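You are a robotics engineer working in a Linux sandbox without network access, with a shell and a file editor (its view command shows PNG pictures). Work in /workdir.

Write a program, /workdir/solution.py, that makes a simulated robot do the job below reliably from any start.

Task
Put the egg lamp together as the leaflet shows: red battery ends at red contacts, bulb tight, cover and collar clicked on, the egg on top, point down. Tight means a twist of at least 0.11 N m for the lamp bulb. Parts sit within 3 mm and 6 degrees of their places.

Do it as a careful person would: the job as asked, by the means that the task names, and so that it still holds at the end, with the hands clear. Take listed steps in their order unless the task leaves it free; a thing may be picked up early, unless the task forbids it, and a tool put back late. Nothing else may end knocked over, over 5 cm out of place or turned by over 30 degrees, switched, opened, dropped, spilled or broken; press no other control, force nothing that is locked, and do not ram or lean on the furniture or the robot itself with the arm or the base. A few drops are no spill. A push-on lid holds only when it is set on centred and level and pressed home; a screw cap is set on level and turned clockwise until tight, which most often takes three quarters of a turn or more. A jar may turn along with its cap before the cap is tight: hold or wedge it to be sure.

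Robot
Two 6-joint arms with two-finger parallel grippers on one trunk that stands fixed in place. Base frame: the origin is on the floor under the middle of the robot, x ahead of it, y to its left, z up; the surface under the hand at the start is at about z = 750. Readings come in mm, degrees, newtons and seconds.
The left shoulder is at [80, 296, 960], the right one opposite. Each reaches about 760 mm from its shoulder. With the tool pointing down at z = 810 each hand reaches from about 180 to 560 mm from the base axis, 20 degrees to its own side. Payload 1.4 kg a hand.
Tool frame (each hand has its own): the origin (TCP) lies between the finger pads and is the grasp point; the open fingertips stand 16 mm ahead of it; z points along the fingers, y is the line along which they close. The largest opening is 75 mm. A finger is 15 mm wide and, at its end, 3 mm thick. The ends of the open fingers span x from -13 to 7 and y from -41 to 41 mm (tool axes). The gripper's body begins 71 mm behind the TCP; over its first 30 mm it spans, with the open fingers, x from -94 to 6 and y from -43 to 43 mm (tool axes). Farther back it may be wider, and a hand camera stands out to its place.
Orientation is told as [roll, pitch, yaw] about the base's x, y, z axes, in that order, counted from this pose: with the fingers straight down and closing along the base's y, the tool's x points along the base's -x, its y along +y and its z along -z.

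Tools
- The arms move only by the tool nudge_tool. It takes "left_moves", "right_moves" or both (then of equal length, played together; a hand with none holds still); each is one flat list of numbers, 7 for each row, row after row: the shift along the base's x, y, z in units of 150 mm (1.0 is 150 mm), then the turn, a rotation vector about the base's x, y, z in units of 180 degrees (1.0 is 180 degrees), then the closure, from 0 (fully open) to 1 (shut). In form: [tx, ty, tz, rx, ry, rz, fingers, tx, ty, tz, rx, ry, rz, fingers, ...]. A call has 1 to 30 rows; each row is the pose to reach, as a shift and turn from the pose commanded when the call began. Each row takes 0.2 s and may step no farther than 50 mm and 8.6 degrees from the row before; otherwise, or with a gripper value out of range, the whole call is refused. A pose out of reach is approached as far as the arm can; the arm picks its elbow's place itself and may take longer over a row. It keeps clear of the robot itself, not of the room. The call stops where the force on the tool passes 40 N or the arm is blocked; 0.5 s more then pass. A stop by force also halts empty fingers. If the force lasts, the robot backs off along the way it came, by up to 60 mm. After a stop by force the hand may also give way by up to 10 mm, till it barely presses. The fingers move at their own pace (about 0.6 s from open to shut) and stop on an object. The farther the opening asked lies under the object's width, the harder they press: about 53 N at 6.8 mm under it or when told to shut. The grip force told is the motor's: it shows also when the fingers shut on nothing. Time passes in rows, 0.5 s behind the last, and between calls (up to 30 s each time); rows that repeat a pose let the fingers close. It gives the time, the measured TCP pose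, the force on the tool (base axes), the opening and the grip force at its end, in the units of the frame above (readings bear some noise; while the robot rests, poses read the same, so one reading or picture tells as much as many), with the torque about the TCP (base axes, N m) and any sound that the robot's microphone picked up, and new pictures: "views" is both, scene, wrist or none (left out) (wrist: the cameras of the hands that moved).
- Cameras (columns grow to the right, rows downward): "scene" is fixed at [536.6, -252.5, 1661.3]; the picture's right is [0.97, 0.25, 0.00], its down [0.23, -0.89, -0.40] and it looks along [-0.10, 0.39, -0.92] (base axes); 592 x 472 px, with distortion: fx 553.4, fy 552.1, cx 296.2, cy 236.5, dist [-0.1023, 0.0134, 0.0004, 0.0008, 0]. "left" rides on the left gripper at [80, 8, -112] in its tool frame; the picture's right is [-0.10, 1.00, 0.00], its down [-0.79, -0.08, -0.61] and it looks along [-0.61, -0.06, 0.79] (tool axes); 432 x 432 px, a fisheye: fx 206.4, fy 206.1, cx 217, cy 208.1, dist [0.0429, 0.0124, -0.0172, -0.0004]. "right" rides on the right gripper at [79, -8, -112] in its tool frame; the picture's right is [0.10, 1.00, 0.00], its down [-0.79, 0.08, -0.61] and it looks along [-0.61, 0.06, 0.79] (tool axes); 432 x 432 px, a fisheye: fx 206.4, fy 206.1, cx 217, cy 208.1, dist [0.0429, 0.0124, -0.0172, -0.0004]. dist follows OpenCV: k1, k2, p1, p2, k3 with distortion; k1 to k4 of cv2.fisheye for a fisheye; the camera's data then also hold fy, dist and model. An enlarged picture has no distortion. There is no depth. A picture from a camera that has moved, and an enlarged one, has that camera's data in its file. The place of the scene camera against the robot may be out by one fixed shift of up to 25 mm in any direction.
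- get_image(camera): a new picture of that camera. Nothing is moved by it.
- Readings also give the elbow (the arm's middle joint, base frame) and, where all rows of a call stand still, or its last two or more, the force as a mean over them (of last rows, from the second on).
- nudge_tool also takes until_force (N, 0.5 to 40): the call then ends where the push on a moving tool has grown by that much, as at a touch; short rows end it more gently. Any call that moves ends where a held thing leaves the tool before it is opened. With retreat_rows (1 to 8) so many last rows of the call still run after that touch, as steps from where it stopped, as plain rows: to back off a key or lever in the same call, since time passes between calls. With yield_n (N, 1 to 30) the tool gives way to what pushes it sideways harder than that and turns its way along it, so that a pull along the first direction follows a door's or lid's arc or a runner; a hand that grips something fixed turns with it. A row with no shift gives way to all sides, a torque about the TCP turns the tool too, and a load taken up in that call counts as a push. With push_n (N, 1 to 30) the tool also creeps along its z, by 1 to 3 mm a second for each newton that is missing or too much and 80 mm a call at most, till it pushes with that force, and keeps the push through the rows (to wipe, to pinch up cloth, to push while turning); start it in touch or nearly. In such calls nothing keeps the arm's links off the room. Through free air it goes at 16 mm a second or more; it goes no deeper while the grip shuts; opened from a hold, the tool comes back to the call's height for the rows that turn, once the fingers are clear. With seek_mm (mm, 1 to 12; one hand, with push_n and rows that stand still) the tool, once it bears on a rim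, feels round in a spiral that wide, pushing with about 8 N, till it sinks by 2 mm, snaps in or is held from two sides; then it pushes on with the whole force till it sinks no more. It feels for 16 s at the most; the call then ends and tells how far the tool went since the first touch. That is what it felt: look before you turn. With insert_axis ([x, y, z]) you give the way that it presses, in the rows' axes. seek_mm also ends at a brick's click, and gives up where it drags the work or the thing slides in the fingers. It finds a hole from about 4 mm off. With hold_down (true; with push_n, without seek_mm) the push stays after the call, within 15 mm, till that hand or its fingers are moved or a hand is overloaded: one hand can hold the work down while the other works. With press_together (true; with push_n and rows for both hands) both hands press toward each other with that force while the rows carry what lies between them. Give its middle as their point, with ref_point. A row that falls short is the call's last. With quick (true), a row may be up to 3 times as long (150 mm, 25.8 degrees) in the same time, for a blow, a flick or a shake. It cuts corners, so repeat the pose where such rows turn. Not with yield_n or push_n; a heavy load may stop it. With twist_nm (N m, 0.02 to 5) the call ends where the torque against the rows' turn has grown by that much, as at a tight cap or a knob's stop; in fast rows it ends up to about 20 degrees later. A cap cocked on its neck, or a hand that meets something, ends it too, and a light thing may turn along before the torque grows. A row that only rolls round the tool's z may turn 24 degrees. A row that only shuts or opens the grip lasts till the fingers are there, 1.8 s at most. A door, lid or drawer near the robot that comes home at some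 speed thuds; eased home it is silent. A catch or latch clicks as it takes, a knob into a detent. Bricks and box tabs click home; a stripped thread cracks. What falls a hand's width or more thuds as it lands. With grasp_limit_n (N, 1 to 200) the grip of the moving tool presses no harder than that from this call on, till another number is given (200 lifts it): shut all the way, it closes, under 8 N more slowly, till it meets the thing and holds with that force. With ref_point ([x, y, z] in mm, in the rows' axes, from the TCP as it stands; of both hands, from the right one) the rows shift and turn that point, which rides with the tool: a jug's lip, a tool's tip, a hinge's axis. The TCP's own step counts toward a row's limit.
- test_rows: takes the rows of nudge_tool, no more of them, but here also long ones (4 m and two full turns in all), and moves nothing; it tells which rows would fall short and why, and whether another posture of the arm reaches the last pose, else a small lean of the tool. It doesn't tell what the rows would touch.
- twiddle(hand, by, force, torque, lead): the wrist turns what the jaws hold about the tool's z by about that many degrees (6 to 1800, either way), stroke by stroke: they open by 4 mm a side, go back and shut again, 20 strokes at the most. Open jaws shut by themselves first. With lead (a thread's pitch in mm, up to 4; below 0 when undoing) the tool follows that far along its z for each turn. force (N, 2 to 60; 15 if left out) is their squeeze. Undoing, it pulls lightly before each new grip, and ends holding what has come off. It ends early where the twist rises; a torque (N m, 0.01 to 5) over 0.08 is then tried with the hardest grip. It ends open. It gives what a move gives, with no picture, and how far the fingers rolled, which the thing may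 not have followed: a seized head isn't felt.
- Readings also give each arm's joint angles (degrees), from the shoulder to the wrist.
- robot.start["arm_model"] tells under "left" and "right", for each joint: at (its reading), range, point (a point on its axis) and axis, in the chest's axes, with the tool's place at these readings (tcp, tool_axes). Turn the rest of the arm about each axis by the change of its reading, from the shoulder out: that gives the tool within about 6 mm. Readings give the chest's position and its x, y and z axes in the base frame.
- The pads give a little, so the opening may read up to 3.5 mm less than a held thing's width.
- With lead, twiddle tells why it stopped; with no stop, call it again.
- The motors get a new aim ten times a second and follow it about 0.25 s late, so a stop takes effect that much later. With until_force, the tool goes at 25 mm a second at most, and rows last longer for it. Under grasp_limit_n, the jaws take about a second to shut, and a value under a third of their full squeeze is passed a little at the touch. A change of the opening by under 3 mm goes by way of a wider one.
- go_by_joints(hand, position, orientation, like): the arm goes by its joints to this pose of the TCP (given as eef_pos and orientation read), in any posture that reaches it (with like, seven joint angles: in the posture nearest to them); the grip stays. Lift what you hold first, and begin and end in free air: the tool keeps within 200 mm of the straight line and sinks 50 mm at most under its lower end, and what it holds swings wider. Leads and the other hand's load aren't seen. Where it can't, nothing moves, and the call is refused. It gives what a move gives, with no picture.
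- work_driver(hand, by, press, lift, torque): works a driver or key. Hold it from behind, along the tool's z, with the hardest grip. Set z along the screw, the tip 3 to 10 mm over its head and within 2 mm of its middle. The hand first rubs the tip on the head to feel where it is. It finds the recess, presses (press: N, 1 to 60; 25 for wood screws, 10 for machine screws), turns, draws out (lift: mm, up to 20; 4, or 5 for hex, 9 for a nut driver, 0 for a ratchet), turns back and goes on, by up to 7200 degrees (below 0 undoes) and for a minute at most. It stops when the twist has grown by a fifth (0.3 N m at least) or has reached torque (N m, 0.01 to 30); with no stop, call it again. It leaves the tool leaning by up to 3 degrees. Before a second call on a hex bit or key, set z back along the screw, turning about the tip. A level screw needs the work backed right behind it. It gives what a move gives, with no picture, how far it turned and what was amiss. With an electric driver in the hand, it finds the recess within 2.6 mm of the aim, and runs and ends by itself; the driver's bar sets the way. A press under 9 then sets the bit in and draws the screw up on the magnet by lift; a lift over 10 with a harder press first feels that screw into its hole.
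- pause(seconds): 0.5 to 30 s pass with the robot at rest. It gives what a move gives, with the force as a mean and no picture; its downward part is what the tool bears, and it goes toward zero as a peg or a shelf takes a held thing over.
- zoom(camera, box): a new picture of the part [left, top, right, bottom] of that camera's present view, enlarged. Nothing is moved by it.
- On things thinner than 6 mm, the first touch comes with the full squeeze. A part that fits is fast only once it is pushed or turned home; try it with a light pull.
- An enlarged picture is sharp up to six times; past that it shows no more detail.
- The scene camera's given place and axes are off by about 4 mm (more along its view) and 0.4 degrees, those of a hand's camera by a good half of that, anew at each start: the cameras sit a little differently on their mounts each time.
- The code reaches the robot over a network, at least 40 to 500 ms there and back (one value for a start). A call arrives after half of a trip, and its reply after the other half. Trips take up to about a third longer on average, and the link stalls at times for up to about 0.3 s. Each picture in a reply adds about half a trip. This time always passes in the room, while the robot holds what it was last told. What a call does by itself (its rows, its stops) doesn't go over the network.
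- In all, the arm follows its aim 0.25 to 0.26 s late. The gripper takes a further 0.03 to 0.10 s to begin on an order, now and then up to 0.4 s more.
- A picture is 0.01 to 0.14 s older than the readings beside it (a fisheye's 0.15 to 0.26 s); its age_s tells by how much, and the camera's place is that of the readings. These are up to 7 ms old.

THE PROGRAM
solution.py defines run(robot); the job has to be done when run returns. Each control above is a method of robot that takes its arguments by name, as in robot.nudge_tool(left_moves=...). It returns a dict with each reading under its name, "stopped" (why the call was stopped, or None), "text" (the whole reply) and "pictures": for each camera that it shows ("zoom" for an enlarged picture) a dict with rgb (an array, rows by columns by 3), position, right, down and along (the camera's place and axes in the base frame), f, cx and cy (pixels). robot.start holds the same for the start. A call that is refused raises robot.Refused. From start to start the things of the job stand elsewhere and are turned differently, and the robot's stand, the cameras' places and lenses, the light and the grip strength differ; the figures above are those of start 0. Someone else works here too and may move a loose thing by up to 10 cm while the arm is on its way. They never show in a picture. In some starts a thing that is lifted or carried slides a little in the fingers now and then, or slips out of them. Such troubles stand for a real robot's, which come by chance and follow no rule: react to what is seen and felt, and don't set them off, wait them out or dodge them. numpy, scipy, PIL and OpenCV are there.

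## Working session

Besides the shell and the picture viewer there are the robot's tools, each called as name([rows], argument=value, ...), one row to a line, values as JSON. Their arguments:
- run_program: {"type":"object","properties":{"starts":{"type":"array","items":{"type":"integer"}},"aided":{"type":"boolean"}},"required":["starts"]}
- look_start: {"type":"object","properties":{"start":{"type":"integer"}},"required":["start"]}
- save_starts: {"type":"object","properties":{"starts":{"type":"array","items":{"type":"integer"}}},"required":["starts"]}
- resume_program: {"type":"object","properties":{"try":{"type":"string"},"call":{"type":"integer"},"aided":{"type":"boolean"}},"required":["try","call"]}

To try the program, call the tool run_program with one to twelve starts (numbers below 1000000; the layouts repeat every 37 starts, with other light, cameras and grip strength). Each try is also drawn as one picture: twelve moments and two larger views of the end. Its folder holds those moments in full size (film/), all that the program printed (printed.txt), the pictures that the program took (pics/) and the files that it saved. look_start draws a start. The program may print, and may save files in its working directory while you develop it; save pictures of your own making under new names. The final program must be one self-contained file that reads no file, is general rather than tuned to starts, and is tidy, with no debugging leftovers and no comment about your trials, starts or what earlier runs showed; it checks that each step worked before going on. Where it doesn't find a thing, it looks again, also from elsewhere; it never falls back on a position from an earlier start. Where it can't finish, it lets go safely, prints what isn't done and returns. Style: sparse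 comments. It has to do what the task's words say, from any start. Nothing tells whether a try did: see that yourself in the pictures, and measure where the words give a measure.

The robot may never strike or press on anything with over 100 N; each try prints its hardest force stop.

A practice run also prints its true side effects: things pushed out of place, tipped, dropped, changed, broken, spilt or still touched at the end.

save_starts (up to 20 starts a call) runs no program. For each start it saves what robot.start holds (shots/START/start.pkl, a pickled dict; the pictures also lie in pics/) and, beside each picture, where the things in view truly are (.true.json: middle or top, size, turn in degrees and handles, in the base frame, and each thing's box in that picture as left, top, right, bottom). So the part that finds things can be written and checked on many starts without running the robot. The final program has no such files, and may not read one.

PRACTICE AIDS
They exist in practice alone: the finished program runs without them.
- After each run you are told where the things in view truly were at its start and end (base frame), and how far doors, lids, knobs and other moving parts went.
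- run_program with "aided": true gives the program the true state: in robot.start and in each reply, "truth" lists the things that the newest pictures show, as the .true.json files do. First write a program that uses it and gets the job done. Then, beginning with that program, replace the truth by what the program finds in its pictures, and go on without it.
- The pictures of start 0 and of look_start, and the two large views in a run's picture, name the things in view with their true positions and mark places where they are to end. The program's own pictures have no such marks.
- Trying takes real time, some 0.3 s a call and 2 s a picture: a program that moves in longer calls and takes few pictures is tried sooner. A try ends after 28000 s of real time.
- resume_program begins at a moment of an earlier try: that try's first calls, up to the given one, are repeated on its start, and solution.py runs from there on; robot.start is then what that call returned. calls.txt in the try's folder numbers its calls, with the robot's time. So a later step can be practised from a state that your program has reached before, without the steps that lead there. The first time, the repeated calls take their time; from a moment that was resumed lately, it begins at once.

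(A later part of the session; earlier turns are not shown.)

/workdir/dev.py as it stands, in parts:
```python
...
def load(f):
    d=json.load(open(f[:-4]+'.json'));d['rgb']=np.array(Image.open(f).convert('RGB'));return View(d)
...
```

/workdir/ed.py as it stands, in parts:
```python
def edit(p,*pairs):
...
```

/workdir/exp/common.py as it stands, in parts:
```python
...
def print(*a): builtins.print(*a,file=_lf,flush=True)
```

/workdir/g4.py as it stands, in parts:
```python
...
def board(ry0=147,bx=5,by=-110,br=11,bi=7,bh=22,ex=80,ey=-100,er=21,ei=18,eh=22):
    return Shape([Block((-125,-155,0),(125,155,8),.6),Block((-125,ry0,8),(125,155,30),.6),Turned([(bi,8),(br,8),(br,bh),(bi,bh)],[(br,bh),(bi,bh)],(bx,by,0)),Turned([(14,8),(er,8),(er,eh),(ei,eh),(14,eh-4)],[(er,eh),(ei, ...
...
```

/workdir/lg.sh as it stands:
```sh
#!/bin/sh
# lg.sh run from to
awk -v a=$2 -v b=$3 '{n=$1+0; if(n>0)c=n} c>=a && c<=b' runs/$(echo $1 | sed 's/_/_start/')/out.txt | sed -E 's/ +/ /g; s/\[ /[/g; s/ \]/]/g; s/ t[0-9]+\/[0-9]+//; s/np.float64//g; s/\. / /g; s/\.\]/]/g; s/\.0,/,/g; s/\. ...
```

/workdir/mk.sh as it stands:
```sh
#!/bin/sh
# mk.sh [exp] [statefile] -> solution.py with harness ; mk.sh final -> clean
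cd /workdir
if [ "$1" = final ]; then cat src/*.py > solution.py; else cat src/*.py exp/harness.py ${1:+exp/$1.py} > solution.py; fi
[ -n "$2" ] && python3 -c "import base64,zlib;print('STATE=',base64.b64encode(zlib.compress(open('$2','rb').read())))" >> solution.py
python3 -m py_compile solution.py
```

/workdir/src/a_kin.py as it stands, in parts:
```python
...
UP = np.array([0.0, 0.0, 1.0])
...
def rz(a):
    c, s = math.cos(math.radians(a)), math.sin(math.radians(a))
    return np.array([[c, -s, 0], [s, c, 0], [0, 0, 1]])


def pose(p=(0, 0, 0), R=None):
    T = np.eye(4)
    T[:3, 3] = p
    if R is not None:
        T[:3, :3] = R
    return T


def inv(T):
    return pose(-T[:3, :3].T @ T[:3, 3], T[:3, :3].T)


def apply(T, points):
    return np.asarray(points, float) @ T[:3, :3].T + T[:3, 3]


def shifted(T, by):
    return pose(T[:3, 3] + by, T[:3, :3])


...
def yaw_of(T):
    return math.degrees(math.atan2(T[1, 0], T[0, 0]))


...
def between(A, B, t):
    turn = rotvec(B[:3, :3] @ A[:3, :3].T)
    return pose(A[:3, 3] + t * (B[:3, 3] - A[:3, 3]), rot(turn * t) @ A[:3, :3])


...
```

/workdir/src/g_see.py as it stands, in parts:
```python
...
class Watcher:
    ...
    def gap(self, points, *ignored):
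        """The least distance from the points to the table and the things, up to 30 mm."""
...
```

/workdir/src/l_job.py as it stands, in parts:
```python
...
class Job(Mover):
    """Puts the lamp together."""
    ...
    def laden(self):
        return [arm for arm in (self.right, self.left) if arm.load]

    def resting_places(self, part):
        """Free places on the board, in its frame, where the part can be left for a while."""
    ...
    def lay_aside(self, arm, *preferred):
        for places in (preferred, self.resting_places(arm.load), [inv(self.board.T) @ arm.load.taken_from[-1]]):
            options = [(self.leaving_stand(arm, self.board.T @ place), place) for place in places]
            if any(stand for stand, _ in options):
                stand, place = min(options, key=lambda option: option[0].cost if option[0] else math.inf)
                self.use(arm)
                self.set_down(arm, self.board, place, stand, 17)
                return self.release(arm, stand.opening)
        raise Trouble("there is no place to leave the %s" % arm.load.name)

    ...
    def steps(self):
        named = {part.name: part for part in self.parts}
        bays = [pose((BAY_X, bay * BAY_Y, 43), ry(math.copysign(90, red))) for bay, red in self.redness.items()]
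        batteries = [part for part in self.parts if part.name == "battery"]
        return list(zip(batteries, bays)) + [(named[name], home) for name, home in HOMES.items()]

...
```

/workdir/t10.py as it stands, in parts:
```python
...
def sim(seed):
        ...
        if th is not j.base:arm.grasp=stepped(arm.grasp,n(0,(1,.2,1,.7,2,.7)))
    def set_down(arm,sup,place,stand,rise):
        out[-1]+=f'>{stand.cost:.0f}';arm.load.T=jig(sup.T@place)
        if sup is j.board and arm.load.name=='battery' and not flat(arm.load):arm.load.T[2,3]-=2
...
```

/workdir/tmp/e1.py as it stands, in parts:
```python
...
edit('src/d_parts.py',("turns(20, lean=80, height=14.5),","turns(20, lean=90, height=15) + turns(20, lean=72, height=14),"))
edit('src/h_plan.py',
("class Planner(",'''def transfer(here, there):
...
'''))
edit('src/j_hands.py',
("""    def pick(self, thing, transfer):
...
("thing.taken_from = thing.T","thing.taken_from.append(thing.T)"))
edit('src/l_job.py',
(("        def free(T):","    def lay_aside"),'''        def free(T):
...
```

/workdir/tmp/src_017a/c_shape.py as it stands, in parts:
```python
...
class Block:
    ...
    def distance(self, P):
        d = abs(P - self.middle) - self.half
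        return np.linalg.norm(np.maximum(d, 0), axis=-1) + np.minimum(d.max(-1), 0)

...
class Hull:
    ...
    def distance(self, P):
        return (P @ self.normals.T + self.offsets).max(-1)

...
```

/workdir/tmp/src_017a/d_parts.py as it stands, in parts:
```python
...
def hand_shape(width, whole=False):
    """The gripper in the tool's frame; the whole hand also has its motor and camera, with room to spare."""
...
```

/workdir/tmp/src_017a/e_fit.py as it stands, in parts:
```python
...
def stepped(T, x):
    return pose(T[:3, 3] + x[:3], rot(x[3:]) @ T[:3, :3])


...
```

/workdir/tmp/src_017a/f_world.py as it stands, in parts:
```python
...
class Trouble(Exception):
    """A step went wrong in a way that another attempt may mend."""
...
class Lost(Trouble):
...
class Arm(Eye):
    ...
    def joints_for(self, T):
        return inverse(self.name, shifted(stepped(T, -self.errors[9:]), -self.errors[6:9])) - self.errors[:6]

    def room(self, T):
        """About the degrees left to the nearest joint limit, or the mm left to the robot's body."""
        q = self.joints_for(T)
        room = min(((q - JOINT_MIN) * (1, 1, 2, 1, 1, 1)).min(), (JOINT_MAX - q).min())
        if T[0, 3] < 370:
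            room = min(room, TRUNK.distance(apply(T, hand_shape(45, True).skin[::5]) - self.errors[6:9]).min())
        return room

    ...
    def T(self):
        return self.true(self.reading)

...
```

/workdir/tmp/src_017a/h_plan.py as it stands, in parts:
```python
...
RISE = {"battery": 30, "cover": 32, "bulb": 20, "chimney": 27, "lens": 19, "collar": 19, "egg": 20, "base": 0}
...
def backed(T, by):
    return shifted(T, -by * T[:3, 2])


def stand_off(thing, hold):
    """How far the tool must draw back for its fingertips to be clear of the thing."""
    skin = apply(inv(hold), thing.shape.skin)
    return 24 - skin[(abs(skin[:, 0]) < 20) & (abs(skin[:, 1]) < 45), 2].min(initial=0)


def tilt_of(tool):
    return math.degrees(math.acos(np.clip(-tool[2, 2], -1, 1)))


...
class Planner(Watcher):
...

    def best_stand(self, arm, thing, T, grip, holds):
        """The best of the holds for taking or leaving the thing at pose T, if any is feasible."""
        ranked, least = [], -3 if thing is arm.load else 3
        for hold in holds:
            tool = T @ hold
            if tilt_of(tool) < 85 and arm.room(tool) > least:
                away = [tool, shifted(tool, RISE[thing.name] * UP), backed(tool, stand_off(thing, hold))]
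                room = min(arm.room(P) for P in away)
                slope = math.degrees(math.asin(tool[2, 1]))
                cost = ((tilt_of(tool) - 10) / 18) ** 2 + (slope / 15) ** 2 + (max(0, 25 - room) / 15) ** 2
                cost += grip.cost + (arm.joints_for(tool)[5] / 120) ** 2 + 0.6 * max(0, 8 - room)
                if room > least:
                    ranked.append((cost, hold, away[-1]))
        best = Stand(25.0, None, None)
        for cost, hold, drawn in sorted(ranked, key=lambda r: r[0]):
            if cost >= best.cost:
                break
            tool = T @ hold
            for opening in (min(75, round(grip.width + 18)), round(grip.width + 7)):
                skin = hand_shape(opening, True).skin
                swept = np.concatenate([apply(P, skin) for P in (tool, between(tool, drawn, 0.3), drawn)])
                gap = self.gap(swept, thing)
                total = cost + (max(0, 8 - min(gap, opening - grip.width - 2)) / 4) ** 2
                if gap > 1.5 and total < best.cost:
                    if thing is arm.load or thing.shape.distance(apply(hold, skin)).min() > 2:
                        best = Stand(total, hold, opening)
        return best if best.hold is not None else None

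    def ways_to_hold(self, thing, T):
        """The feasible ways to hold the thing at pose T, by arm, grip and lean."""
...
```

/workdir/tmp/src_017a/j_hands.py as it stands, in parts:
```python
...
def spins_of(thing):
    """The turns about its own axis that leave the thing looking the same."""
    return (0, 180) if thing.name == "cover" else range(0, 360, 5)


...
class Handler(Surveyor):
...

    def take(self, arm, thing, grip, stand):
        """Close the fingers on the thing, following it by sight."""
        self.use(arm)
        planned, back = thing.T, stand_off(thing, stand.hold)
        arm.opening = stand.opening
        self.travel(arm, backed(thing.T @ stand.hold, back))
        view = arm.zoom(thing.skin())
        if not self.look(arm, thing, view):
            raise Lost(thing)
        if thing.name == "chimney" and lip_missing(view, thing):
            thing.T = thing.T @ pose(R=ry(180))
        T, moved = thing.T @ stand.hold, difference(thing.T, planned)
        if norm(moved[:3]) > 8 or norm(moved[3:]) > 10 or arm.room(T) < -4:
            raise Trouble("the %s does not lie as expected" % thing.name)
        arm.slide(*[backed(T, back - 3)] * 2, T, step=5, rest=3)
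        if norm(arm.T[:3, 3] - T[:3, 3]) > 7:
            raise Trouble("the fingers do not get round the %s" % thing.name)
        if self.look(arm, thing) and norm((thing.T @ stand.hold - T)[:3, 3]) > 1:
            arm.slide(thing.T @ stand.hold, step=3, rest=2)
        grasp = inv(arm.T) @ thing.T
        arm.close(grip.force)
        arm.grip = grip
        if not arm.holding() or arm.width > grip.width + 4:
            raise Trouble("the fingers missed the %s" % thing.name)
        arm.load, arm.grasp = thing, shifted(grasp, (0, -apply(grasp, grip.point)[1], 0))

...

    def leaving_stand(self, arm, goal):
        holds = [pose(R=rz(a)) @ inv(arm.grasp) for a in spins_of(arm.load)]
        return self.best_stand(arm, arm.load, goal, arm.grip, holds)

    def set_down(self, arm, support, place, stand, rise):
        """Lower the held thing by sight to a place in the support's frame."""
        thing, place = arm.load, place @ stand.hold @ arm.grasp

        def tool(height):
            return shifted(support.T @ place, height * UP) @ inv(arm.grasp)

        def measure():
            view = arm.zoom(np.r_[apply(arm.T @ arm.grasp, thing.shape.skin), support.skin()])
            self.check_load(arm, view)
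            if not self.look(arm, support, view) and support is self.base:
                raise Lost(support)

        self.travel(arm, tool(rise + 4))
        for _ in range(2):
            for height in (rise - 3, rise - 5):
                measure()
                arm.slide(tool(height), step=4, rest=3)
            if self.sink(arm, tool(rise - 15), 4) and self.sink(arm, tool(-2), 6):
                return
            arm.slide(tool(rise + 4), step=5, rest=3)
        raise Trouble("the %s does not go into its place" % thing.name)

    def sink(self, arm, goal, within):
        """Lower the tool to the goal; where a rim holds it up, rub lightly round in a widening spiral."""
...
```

```bash
cd /workdir; ./lg.sh 017_52 54 64 200; ./lg.sh 017_52 82 88 200; ./lg.sh 017_74 48 56 200; tail -32 tmp/mc1.txt | cut -c1-150
```

```text
54 r 20 at [258.8 -415.4 982.8] q [-25 -3 108 70 90 -50] lag [1.7 1.6 -0.3 0.2 -0.3 0.1] F [-0.3, 0.5, 0.6] w 64.6 0.1 
 55 stock [0.74, 0.75, 0.81, 0.74, 0.69, 0.83, 0.87, 0.77, 0.61]
 55 TAKE battery right 26 cost 2.4 lean 100 tilt 10 44
56 r 26 at [309.6 90.8 807.6] q [53 47 77 54 100 96] lag [-0.7 0.5 1.1 0.1 0.1 0.3] F [0.2, 0.4, 0.1] w 43.5 0.0 
 57 sight right battery True [0.82, 0.82, 0.82] d[6.5 9.3 7.7 -0.2 0 -0.4] |err [4.8 5.9 0.8] tilt 90.2 true [340, 74, 774] t11 y-41.0
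 57 TROUBLE the battery does not lie as expected
58 r 3 at [307.8 89.5 807] q [53 47 77 54 100 96] lag [0.2 0.2 0.2 -0.1 0 0.2] F [1.6, -0.3, -0.3] w 43.5 0.0 
59 r 8 at [303.2 93.5 839.4] q [54 45 73 61 100 96] lag [-0.3 -0 -2.1 -0.2 0.1 0.2] F [0, 0.2, -0.5] w 43.5 0.2 
 61 TAKE battery right 26 cost 1.2 lean 100 tilt 10 44
62 r 6 at [314.1 96.7 815.3] q [53 49 72 57 100 96] lag [-0.8 -0.4 1.7 -0 0.4 0.2] F [-1.1, -0.5, 0.6] w 43.5 0.1 
 63 sight right battery True [0.82, 0.8, 0.79] d[-0.5 -0.6 0.4 0 -0 -0.1] |err [4.3 5.3 1.2] tilt 90.2 true [340, 74, 774] t11 y-41.0
64 r 8 at [317.7 93.4 786.1] q [52 50 76 51 100 96] lag [-0.5 0.1 1.1 0.2 0.1 -0.1] F [-1.6, -0.5, -0.1] w 43.5 0.2 
82 r 16 at [260.7 -419.6 982.4] q [-25 -3 108 70 90 -50] lag [0.8 -1.2 0.6 -0.2 0 -0.5] F [0.9, -1.3, 0.7] w 44.1 0.1 
 83 stock [0.72, 0.76, 0.74, 0.69, 0.84, 0.87, 0.77, 0.61]
 83 TAKE battery right 26 cost 0.7 lean 80 tilt 10 44
84 r 24 at [283.8 33.3 813] q [55 34 99 44 81 -81] lag [0.8 -0.7 1.7 -0.1 -0.2 -0.3] F [-0.6, 0.4, -0.4] w 44.1 0.0 
 85 sight right battery True [0.67, 0.67, 0.6] d[4.3 12.3 4 0.9 1 -0] |err [3.2 5.6 0.9] tilt 90.8 true [301, 29, 774] t11 y-41.0
 85 TROUBLE the battery does not lie as expected
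86 r 3 at [282.3 31.4 813.2] q [55 34 98 44 81 -81] lag [0.5 0.4 0.5 0.2 -0.2 0.1] F [-1.3, -1.6, 0.4] w 44.1 0.1 
 88 TAKE battery right 26 cost 1.0 lean 80 tilt 11 33
 48 stock [0.72, 0.59, 0.85, 0.85, 0.75, 0.81, 0.9, 0.73, 0.78]
 48 TAKE battery right 26 cost 1.4 lean 80 tilt 14 44
50 r 29 at [280.5 134.6 816] q [61 51 69 54 84 -80] lag [-0.5 -0.3 2.2 -0.3 0 -0.3] F [0.2, -0.5, 0.5] w 44.4 0.0 
 51 sight right battery True [0.7, 0.7, 0.42] d[-0.6 10.6 3 1.4 1.3 0.6] |err [-0.2 7.2 3.3] tilt 91.9 true [302, 141, 774] t11 y-43.0
 51 TROUBLE the battery does not lie as expected
52 r 3 at [279.8 133.7 814.2] q [61 51 69 55 84 -80] lag [-0.3 -0.4 0.2 -0 -0.2 0.1] F [-0.3, -1.5, 0.4] w 44.4 0.0 
 54 TAKE battery right 26 cost 3.0 lean 80 tilt 16 33
55 r 3 at [281.3 142.3 818.2] q [61 52 67 55 82 -81] lag [0.3 -0.2 1.8 0.1 -0.3 -0.3] F [-1.5, -1.7, 0.2] w 33.5 0.1 
 56 sight right battery True [0.74, 0.74, 0.74] d[0.7 -0.3 -0.4 0.4 0.3 -0] |err [0.4 6.9 2.9] tilt 92.4 true [302, 141, 774] t11 y-43.0
58 [419. 122.] eggr:0>0 basr:0 basr:0 batl:0>1 batr:1>1 batr:1>1 covl:0>0 covr:1>1 bulr:0>0 sw225 chil:1>1 lenl:1>1 colr:1>1 eggl:2>3 t71
59 [450. 185.] eggl:0>0 basr:3 basr:1 basr:1 batr:1>3 batr:6>2 covl:6>5 bulr:0>0 sw155 chil:1>1 lenl:1>2 coll:2>6 eggr:0>0 t79
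60 [421. 103.] basr:1 batr:1>1 batr:1>1 covl:0>0 covr:0>0 bulr:0>0 sw225 chil:3>3 lenr:3>3 colr:2>1 eggr:0>0 t18
61 [426. 133.] basr:1 basr:2 basr:0 batr:2>1 batr:2>1 covl:0>0 covr:1>1 bulr:0>0 sw215 chil:1>3 lenr:0>0 coll:2>1 eggr:0>1 t26
62 [452.  56.] basr:1 basr:0 batr:1>0 batr:1>1 covr:1>1 bulr:0>0 sw220 chil:0>0 chir:0>0 lenr:2>2 colr:1>0 eggr:0>0 t34
63 [447. 216.] eggl:3>3 basr:4 basr:1 basr:2 batl:3>4 batl:0>2 batr:2>4 covl:4>2 bull:0>1 sw145 chil:0>0 lenl:0>1 coll:1>0 eggl:0>1 t84
64 [489. 110.] basr:3 basr:1 coll:1>0 basr:1 batr:2>3 batr:2>2 covl:0>0 covr:3>3 bulr:0>1 sw160 chil:3>3 lenl:3>4 colr:1>0 eggr:0>0 t37
65 [390. 126.] basr:1 batr:2>0 batr:1>1 covl:0>0 covr:1>0 bulr:0>0 sw225 chil:1>2 lenr:0>1 colr:2>1 eggr:0>1 t18
66 [487.  95.] eggr:0>0 basr:2 basr:5 batr:1>1 batr:1>3 covl:0>0 covr:3>3 bulr:0>0 sw125 chir:3>3 lenl:0>0 lenr:0>1 colr:4>3 eggr:0>1 t83
67 [431. 119.] basr:5 basr:2 batr:2>1 batr:1>1 covl:0>0 covr:1>1 bulr:0>0 sw220 chil:1>1 lenr:0>1 colr:2>1 eggr:0>0 t22
68 [438. 154.] basr:9 basr:5 basr:2 batr:1>0 batr:2>2 covl:0>0 covr:4>2 bulr:0>0 sw155 chil:1>1 chil:1>2 lenr:2>2 colr:2>1 eggr:0>1 t26
69 [449. 132.] eggr:3>3 basr:3 basr:1 batr:1>2 batr:1>1 covl:0>0 covr:2>2 bulr:0>0 sw135 chil:0>0 chir:1>1 lenr:1>2 colr:2>1 eggr:2>3 t63
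70 [427.  76.] basr:1 batr:1>0 batr:1>1 covr:1>1 bulr:0>0 sw220 chil:0>0 chir:0>0 lenr:1>2 colr:1>0 eggr:0>0 t30
71 [413. 140.] basr:1 basr:1 batr:2>1 batr:2>2 covl:0>0 covr:0>0 bulr:0>0 sw220 chil:1>1 lenl:1>1 colr:1>0 eggr:0>0 t27
72 [477. 117.] eggr:0>0 basr:3 basr:1 batr:1>1 batr:2>3 covr:5>4 bulr:0>0 sw165 chil:3>7 lenr:1>2 colr:2>1 eggr:0>0 t50
73 [439. 151.] basr:2 batr:0>1 batl:1>2 covl:1>1 bulr:0>0 sw155 chil:1>1 chir:0>1 lenl:0>0 lenr:0>1 colr:2>1 eggr:0>0 t41
74 [483. 127.] eggr:4>7 basr:2 basr:0 basr:2 batr:1>2 batr:2>1 covl:3>3 bulr:1>1 sw115 chil:1>1 chir:1>2 lenr:1>2 colr:2>2 eggr:1>1 t71
75 [408. 135.] basr:1 batr:2>0 batr:1>1 covl:0>0 covr:0>0 bulr:0>0 sw225 chil:1>1 lenl:1>2 coll:2>2 eggr:0>1 t28
76 [474. 192.] basr:4 basr:2 batr:2>2 batr:4>11 covl:0>0 covr:4>1 bulr:0>0 sw115 chil:1>2 lenl:1>2 coll:2>2 eggr:1>1 t38
77 [471.  94.] eggr:0>0 basr:4 basr:1 batr:1>1 batr:2>2 covr:5>5 bulr:0>0 sw170 chil:0>0 chir:0>0 lenr:3>3 colr:2>1 eggr:0>0 t63
78 [431. 135.] eggr:0>0 basr:1 batr:2>0 batr:2>1 covl:0>0 covr:2>1 bulr:0>0 sw215 chil:1>1 lenl:1>2 colr:2>1 eggl:3>3 t45
79 [486.  87.] eggr:0>0 basr:3 basr:2 basr:2 batr:1>1 batr:2>3 covr:5>5 bulr:0>0 sw180 chil:5>5 lenr:4>2 colr:2>2 eggr:0>0 t61
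80 [466. 101.] basr:2 basr:1 batr:3>0 batr:2>1 covr:4>3 bulr:0>0 sw215 chil:3>4 lenr:3>4 colr:2>1 eggr:0>0 t17
81 [433. 151.] basr:4 basr:1 batr:2>0 batr:2>1 covl:3>3 bulr:0>0 sw215 chil:1>1 lenr:0>0 coll:2>1 eggr:0>0 t21
82 [495. 161.] eggr:5>2 basr:0 batr:2>1 batr:5>1 covr:5>4 bulr:1>1 sw60 chil:0>0 chir:3>3 lenl:0>0 lenr:3>4 colr:4>2 eggr:2>8 t97
83 [420. 100.] eggl:1>6 basr:1 basr:1 batr:2>1 batr:0>1 covr:3>2 bulr:0>0 sw225 chil:3>3 lenr:0>1 colr:1>0 eggr:0>0 t43
84 [466. 103.] coll:1>1 basr:3 basr:1 batr:5>1 batr:1>3 covl:0>0 covr:1>2 bulr:0>0 sw220 chil:3>3 lenl:3>3 colr:1>0 eggr:0>0 t56
85 [390.  71.] basr:0 batr:1>1 batr:1>1 covr:2>1 bulr:0>0 sw220 chir:0>0 lenr:0>0 colr:1>0 eggr:0>0 t16
86 [453. 107.] basr:4 eggr:0>0 basr:2 basr:0 batr:1>0 batr:1>3 covl:0>0 covr:1>0 bulr:0>0 sw215 chil:3>4 lenl:3>3 colr:4>1 eggr:0>0 t56
87 [448. 113.] basr:6 basr:2 basr:1 batr:1>1 batr:2>1 covl:0>0 covr:1>1 bulr:0>0 sw205 chil:3>3 lenr:0>1 colr:2>2 eggr:0>0 t25
88 [408.  95.] basr:2 basr:1 basr:0 batr:2>1 batr:0>1 covr:3>3 bulr:0>0 sw220 chil:3>3 lenr:0>0 colr:1>0 eggr:0>0 t24
89 [448. 106.] basr:3 basr:1 basr:2 basr:0 batr:1>1 batr:1>2 covr:3>3 bulr:0>0 sw220 chil:3>4 lenr:1>1 colr:2>1 eggr:0>0 t20
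```

```bash
cd /workdir; pkill -f t10.py; cat > t13.py <<'EOF'
from t10 import *
j=sim(56)
arm=j.laden()[0];th=arm.load;h=inv(arm.grasp)
print(arm.name,arm.grip,tilt_of(h),th.T[:3,3],j.base.T[:3,3],yaw_of(j.base.T))
def rep(T):
    for a in spins_of(th):
        tool=T@pose(R=rz(a))@h;dr=backed(tool,stand_off(th,h))
        r=[arm.room(P) for P in(tool,shifted(tool,RISE[th.name]*UP),dr)]
        sk=hand_shape(round(arm.grip.width+7),True).skin
        if min(r)>-15:print(T[:3,3],a,np.round(r),arm.joints_for(tool),[round(j.gap(apply(P,sk),th),1) for P in(tool,dr)])
rep(j.base.T@dict(j.steps())[th]);print('from');rep(th.taken_from[-1]);print('rest',len(j.resting_places(th)))
for p in j.resting_places(th):rep(j.board.T@p)
EOF
./py t13.py
```

```text
56 [465. 132.] basr:2 basr:1 batr:1>1 batr:2>2 covl:0>0 covr:1 FAILED there is no place to leave the cover t11
right Grip(width=11.6, point=(0, 0, 18), pad=(-2, 0, 8), floor=10.5, force=200, spins=(90, 270), cost=0) 16.138559168884914 [426.5  103.38 784.  ] [ 551.2  -135.16  750.  ] 128.74206053022556
from
rest 18
```

```bash
cd /workdir; cp -r src tmp/src_017; cat > e_.py <<'EOF'
from ed import edit
edit('src/h_plan.py',
('''    def best_stand(self''','''    def clearance(self, thing, T, hold, opening):
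        """How far the hand stays from other things as it comes to, or leaves, the thing at pose T."""
        skin, back = hand_shape(opening, True).skin, stand_off(thing, hold)
        return self.gap(np.concatenate([apply(backed(T @ hold, back * t), skin) for t in (0, 0.3, 1)]), thing)

    def best_stand(self'''),
('ranked.append((cost, hold, away[-1]))','ranked.append((cost, hold))'),
('for cost, hold, drawn in sorted','for cost, hold in sorted'),
('''            tool = T @ hold
            for opening in (min(75, round(grip.width + 18)), round(grip.width + 7)):
                skin = hand_shape(opening, True).skin
                swept = np.concatenate([apply(P, skin) for P in (tool, between(tool, drawn, 0.3), drawn)])
                gap = self.gap(swept, thing)
''','''            for opening in (min(75, round(grip.width + 18)), round(grip.width + 7)):
                gap = self.clearance(thing, T, hold, opening)
'''),
('''                    if thing is arm.load or thing.shape.distance(apply(hold, skin)).min() > 2:
''','''                    if thing is arm.load or thing.shape.distance(apply(hold, hand_shape(opening, True).skin)).min() > 2:
'''))
edit('src/j_hands.py',
('''            raise Trouble("the %s does not lie as expected" % thing.name)
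''','''            raise Trouble("the %s does not lie as expected" % thing.name)
        self.check_room(thing, thing.T, stand.hold, stand.opening)
'''),
('''    def take(self, arm''','''    def check_room(self, thing, T, hold, opening):
        if self.clearance(thing, T, hold, opening) < -1:
            raise Trouble("the hand has no room at the %s" % thing.name)

    def take(self, arm'''),
(('    def leaving_stand','    def set_down'),'''    def leaving_stand(self, arm, goal, slant=0):
        hold = inv(stepped(arm.grasp, np.r_[0, 0, 0, 0, slant, 0]))
        return self.best_stand(arm, arm.load, goal, arm.grip, [pose(R=rz(a)) @ hold for a in spins_of(arm.load)])

'''),
('''                raise Lost(support)
''','''                raise Lost(support)
            self.check_room(thing, support.T @ place, inv(arm.grasp), stand.opening)
'''),
('self.sink(arm, tool(rise - 15), 4)','self.sink(arm, tool(min(rise - 15, 14)), 4)'))
edit('src/l_job.py',
('''        for places in (preferred, self.resting_places(arm.load), [inv(self.board.T) @ arm.load.taken_from[-1]]):
            options = [(self.leaving_stand(arm, self.board.T @ place), place) for place in places]
''','''        choices = (preferred, self.resting_places(arm.load), [inv(self.board.T) @ arm.load.taken_from[-1]])
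        for slant, places in product((0, -5, 5, -10, 10), choices):
            options = [(self.leaving_stand(arm, self.board.T @ place, slant), place) for place in places]
'''))
EOF
./py e_.py; ./py t10.py 56 57; (timeout 560 ./py t10.py 46 47)
```

```text
56 [465. 132.] basr:2 basr:1 batr:1>1 batr:2>2 covl:0>0 covr:1>0 covr:0>3 bulr:0>0 sw140 chil:3>3 lenl:3>3 coll:4>3 eggr:0>0 t34
46 [485. 169.] eggr:0>0 basr:4 basr:1 basr:2 basr:2 batr:1>1 batr:5>4 batl:0>1 batr:1>1 batl:1>1 batl:1>0 FAILED no hand can bring the battery to its place t160
```

```bash
cd /workdir; cat > t13.py <<'EOF'
from t10 import *
old=Job.move_aside
def ma(s,part,goal,bound=90.):
    here,there=s.ways_to_hold(part,part.T),s.ways_to_hold(part,goal)
    f=lambda w:' '.join(f'{k[0].name[0]}{k[2]}:{v.cost:.0f}' for k,v in w.items())
    print(part.name,'at',part.T[:3,3],part.T[:3,2],'bound',round(bound,1),'\n  here',f(here),'\n  there',f(there),goal[:3,3],goal[:3,2])
    return old(s,part,goal,bound)
Job.move_aside=ma
j=sim(46)
print(j.base.T[:3,3],yaw_of(j.base.T))
EOF
./py t13.py
```

```text
egg at [492.78  13.32 789.  ] [0. 0. 1.] bound 90.0 
  here r-50:6 r-40:4 r-30:2 r-20:2 r-10:3 r20:0 r30:1 r40:3 r50:5 r-50:9 r-40:7 r-30:5 r-20:5 r-10:5 r20:3 r30:4 r40:6 r50:8 l-50:6 l-40:4 l-30:2 l-20:1 l-10:1 l0:3 l20:0 l30:1 l40:3 l50:5 l-50:9 l-40:7 l-30:5 l-20:4 l-10:4 l0:5 l20:3 l30:4 l40:6 l50:8 
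  there r-80:19 r-70:12 r-60:8 r-50:6 r-40:4 r-30:3 r-20:3 r20:1 r30:1 r40:3 r50:5 r60:8 r70:11 r80:15 r-80:22 r-70:15 r-60:11 r-50:9 r-40:7 r-30:6 r-20:5 r20:6 r30:4 r40:6 r50:8 r60:11 r70:14 r80:18 l-60:10 l40:3 l50:5 l60:8 l70:11 l80:15 l-70:19 l-60:13 l40:6 l50:8 l60:11 l70:14 l80:18 [518.07 -57.31 897.  ] [0. 0. 1.]
battery at [387.64 188.32 774.  ] [ 0.69 -0.73  0.  ] bound 10.0 
  here r-80:5 r-70:5 r90:5 r100:5 l70:3 l80:0 l90:1 l100:0 l110:0 l120:1 l130:3 
  there r-80:5 r100:6 [ 592.04 -108.06  793.  ] [-0.48  0.87  0.  ]
battery at [410.95 139.07 771.  ] [-0.69  0.72  0.  ] bound 90 
  here l-90:2 l-80:0 l-70:1 l-60:2 l-50:4 
  there r-80:5 r100:6 [ 592.04 -108.06  793.  ] [-0.48  0.87  0.  ]
battery at [386.18 119.62 771.  ] [-0.97 -0.24  0.  ] bound 90 
  here r-70:1 r-60:2 r-50:8 l-90:2 l-80:1 l-70:1 l-60:2 l-50:8 
  there r-80:5 r100:6 [ 592.04 -108.06  793.  ] [-0.48  0.87  0.  ]
battery at [388.6  119.72 771.  ] [-0.29 -0.96  0.  ] bound 90 
  here r-70:1 r-60:2 r-50:4 l-120:3 l-110:1 l-100:1 l-90:2 l-80:2 l-70:3 l70:3 l80:2 l90:1 l100:1 l110:1 l120:2 
  there r-80:5 r100:6 [ 592.04 -108.06  793.  ] [-0.48  0.87  0.  ]
battery at [387.45 117.55 771.  ] [0.98 0.22 0.  ] bound 90 
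  here r110:1 r120:2 r130:7 l90:2 l100:1 l110:1 l120:2 l130:7 
  there r-80:5 r100:6 [ 592.04 -108.06  793.  ] [-0.48  0.87  0.  ]
46 [485. 169.] eggr:0>0 basr:4 basr:1 basr:2 basr:2 batr:1>1 batr:5>4 batl:0>1 batr:1>1 batl:1>1 batl:1>0 FAILED no hand can bring the battery to its place t180
[552.45 -81.98 750.  ] 118.98478079135363
```

```bash
cd /workdir; awk 'length>120{print FILENAME": "FNR}' src/*.py; ./mk.sh e8
```

```text
(no output)
```

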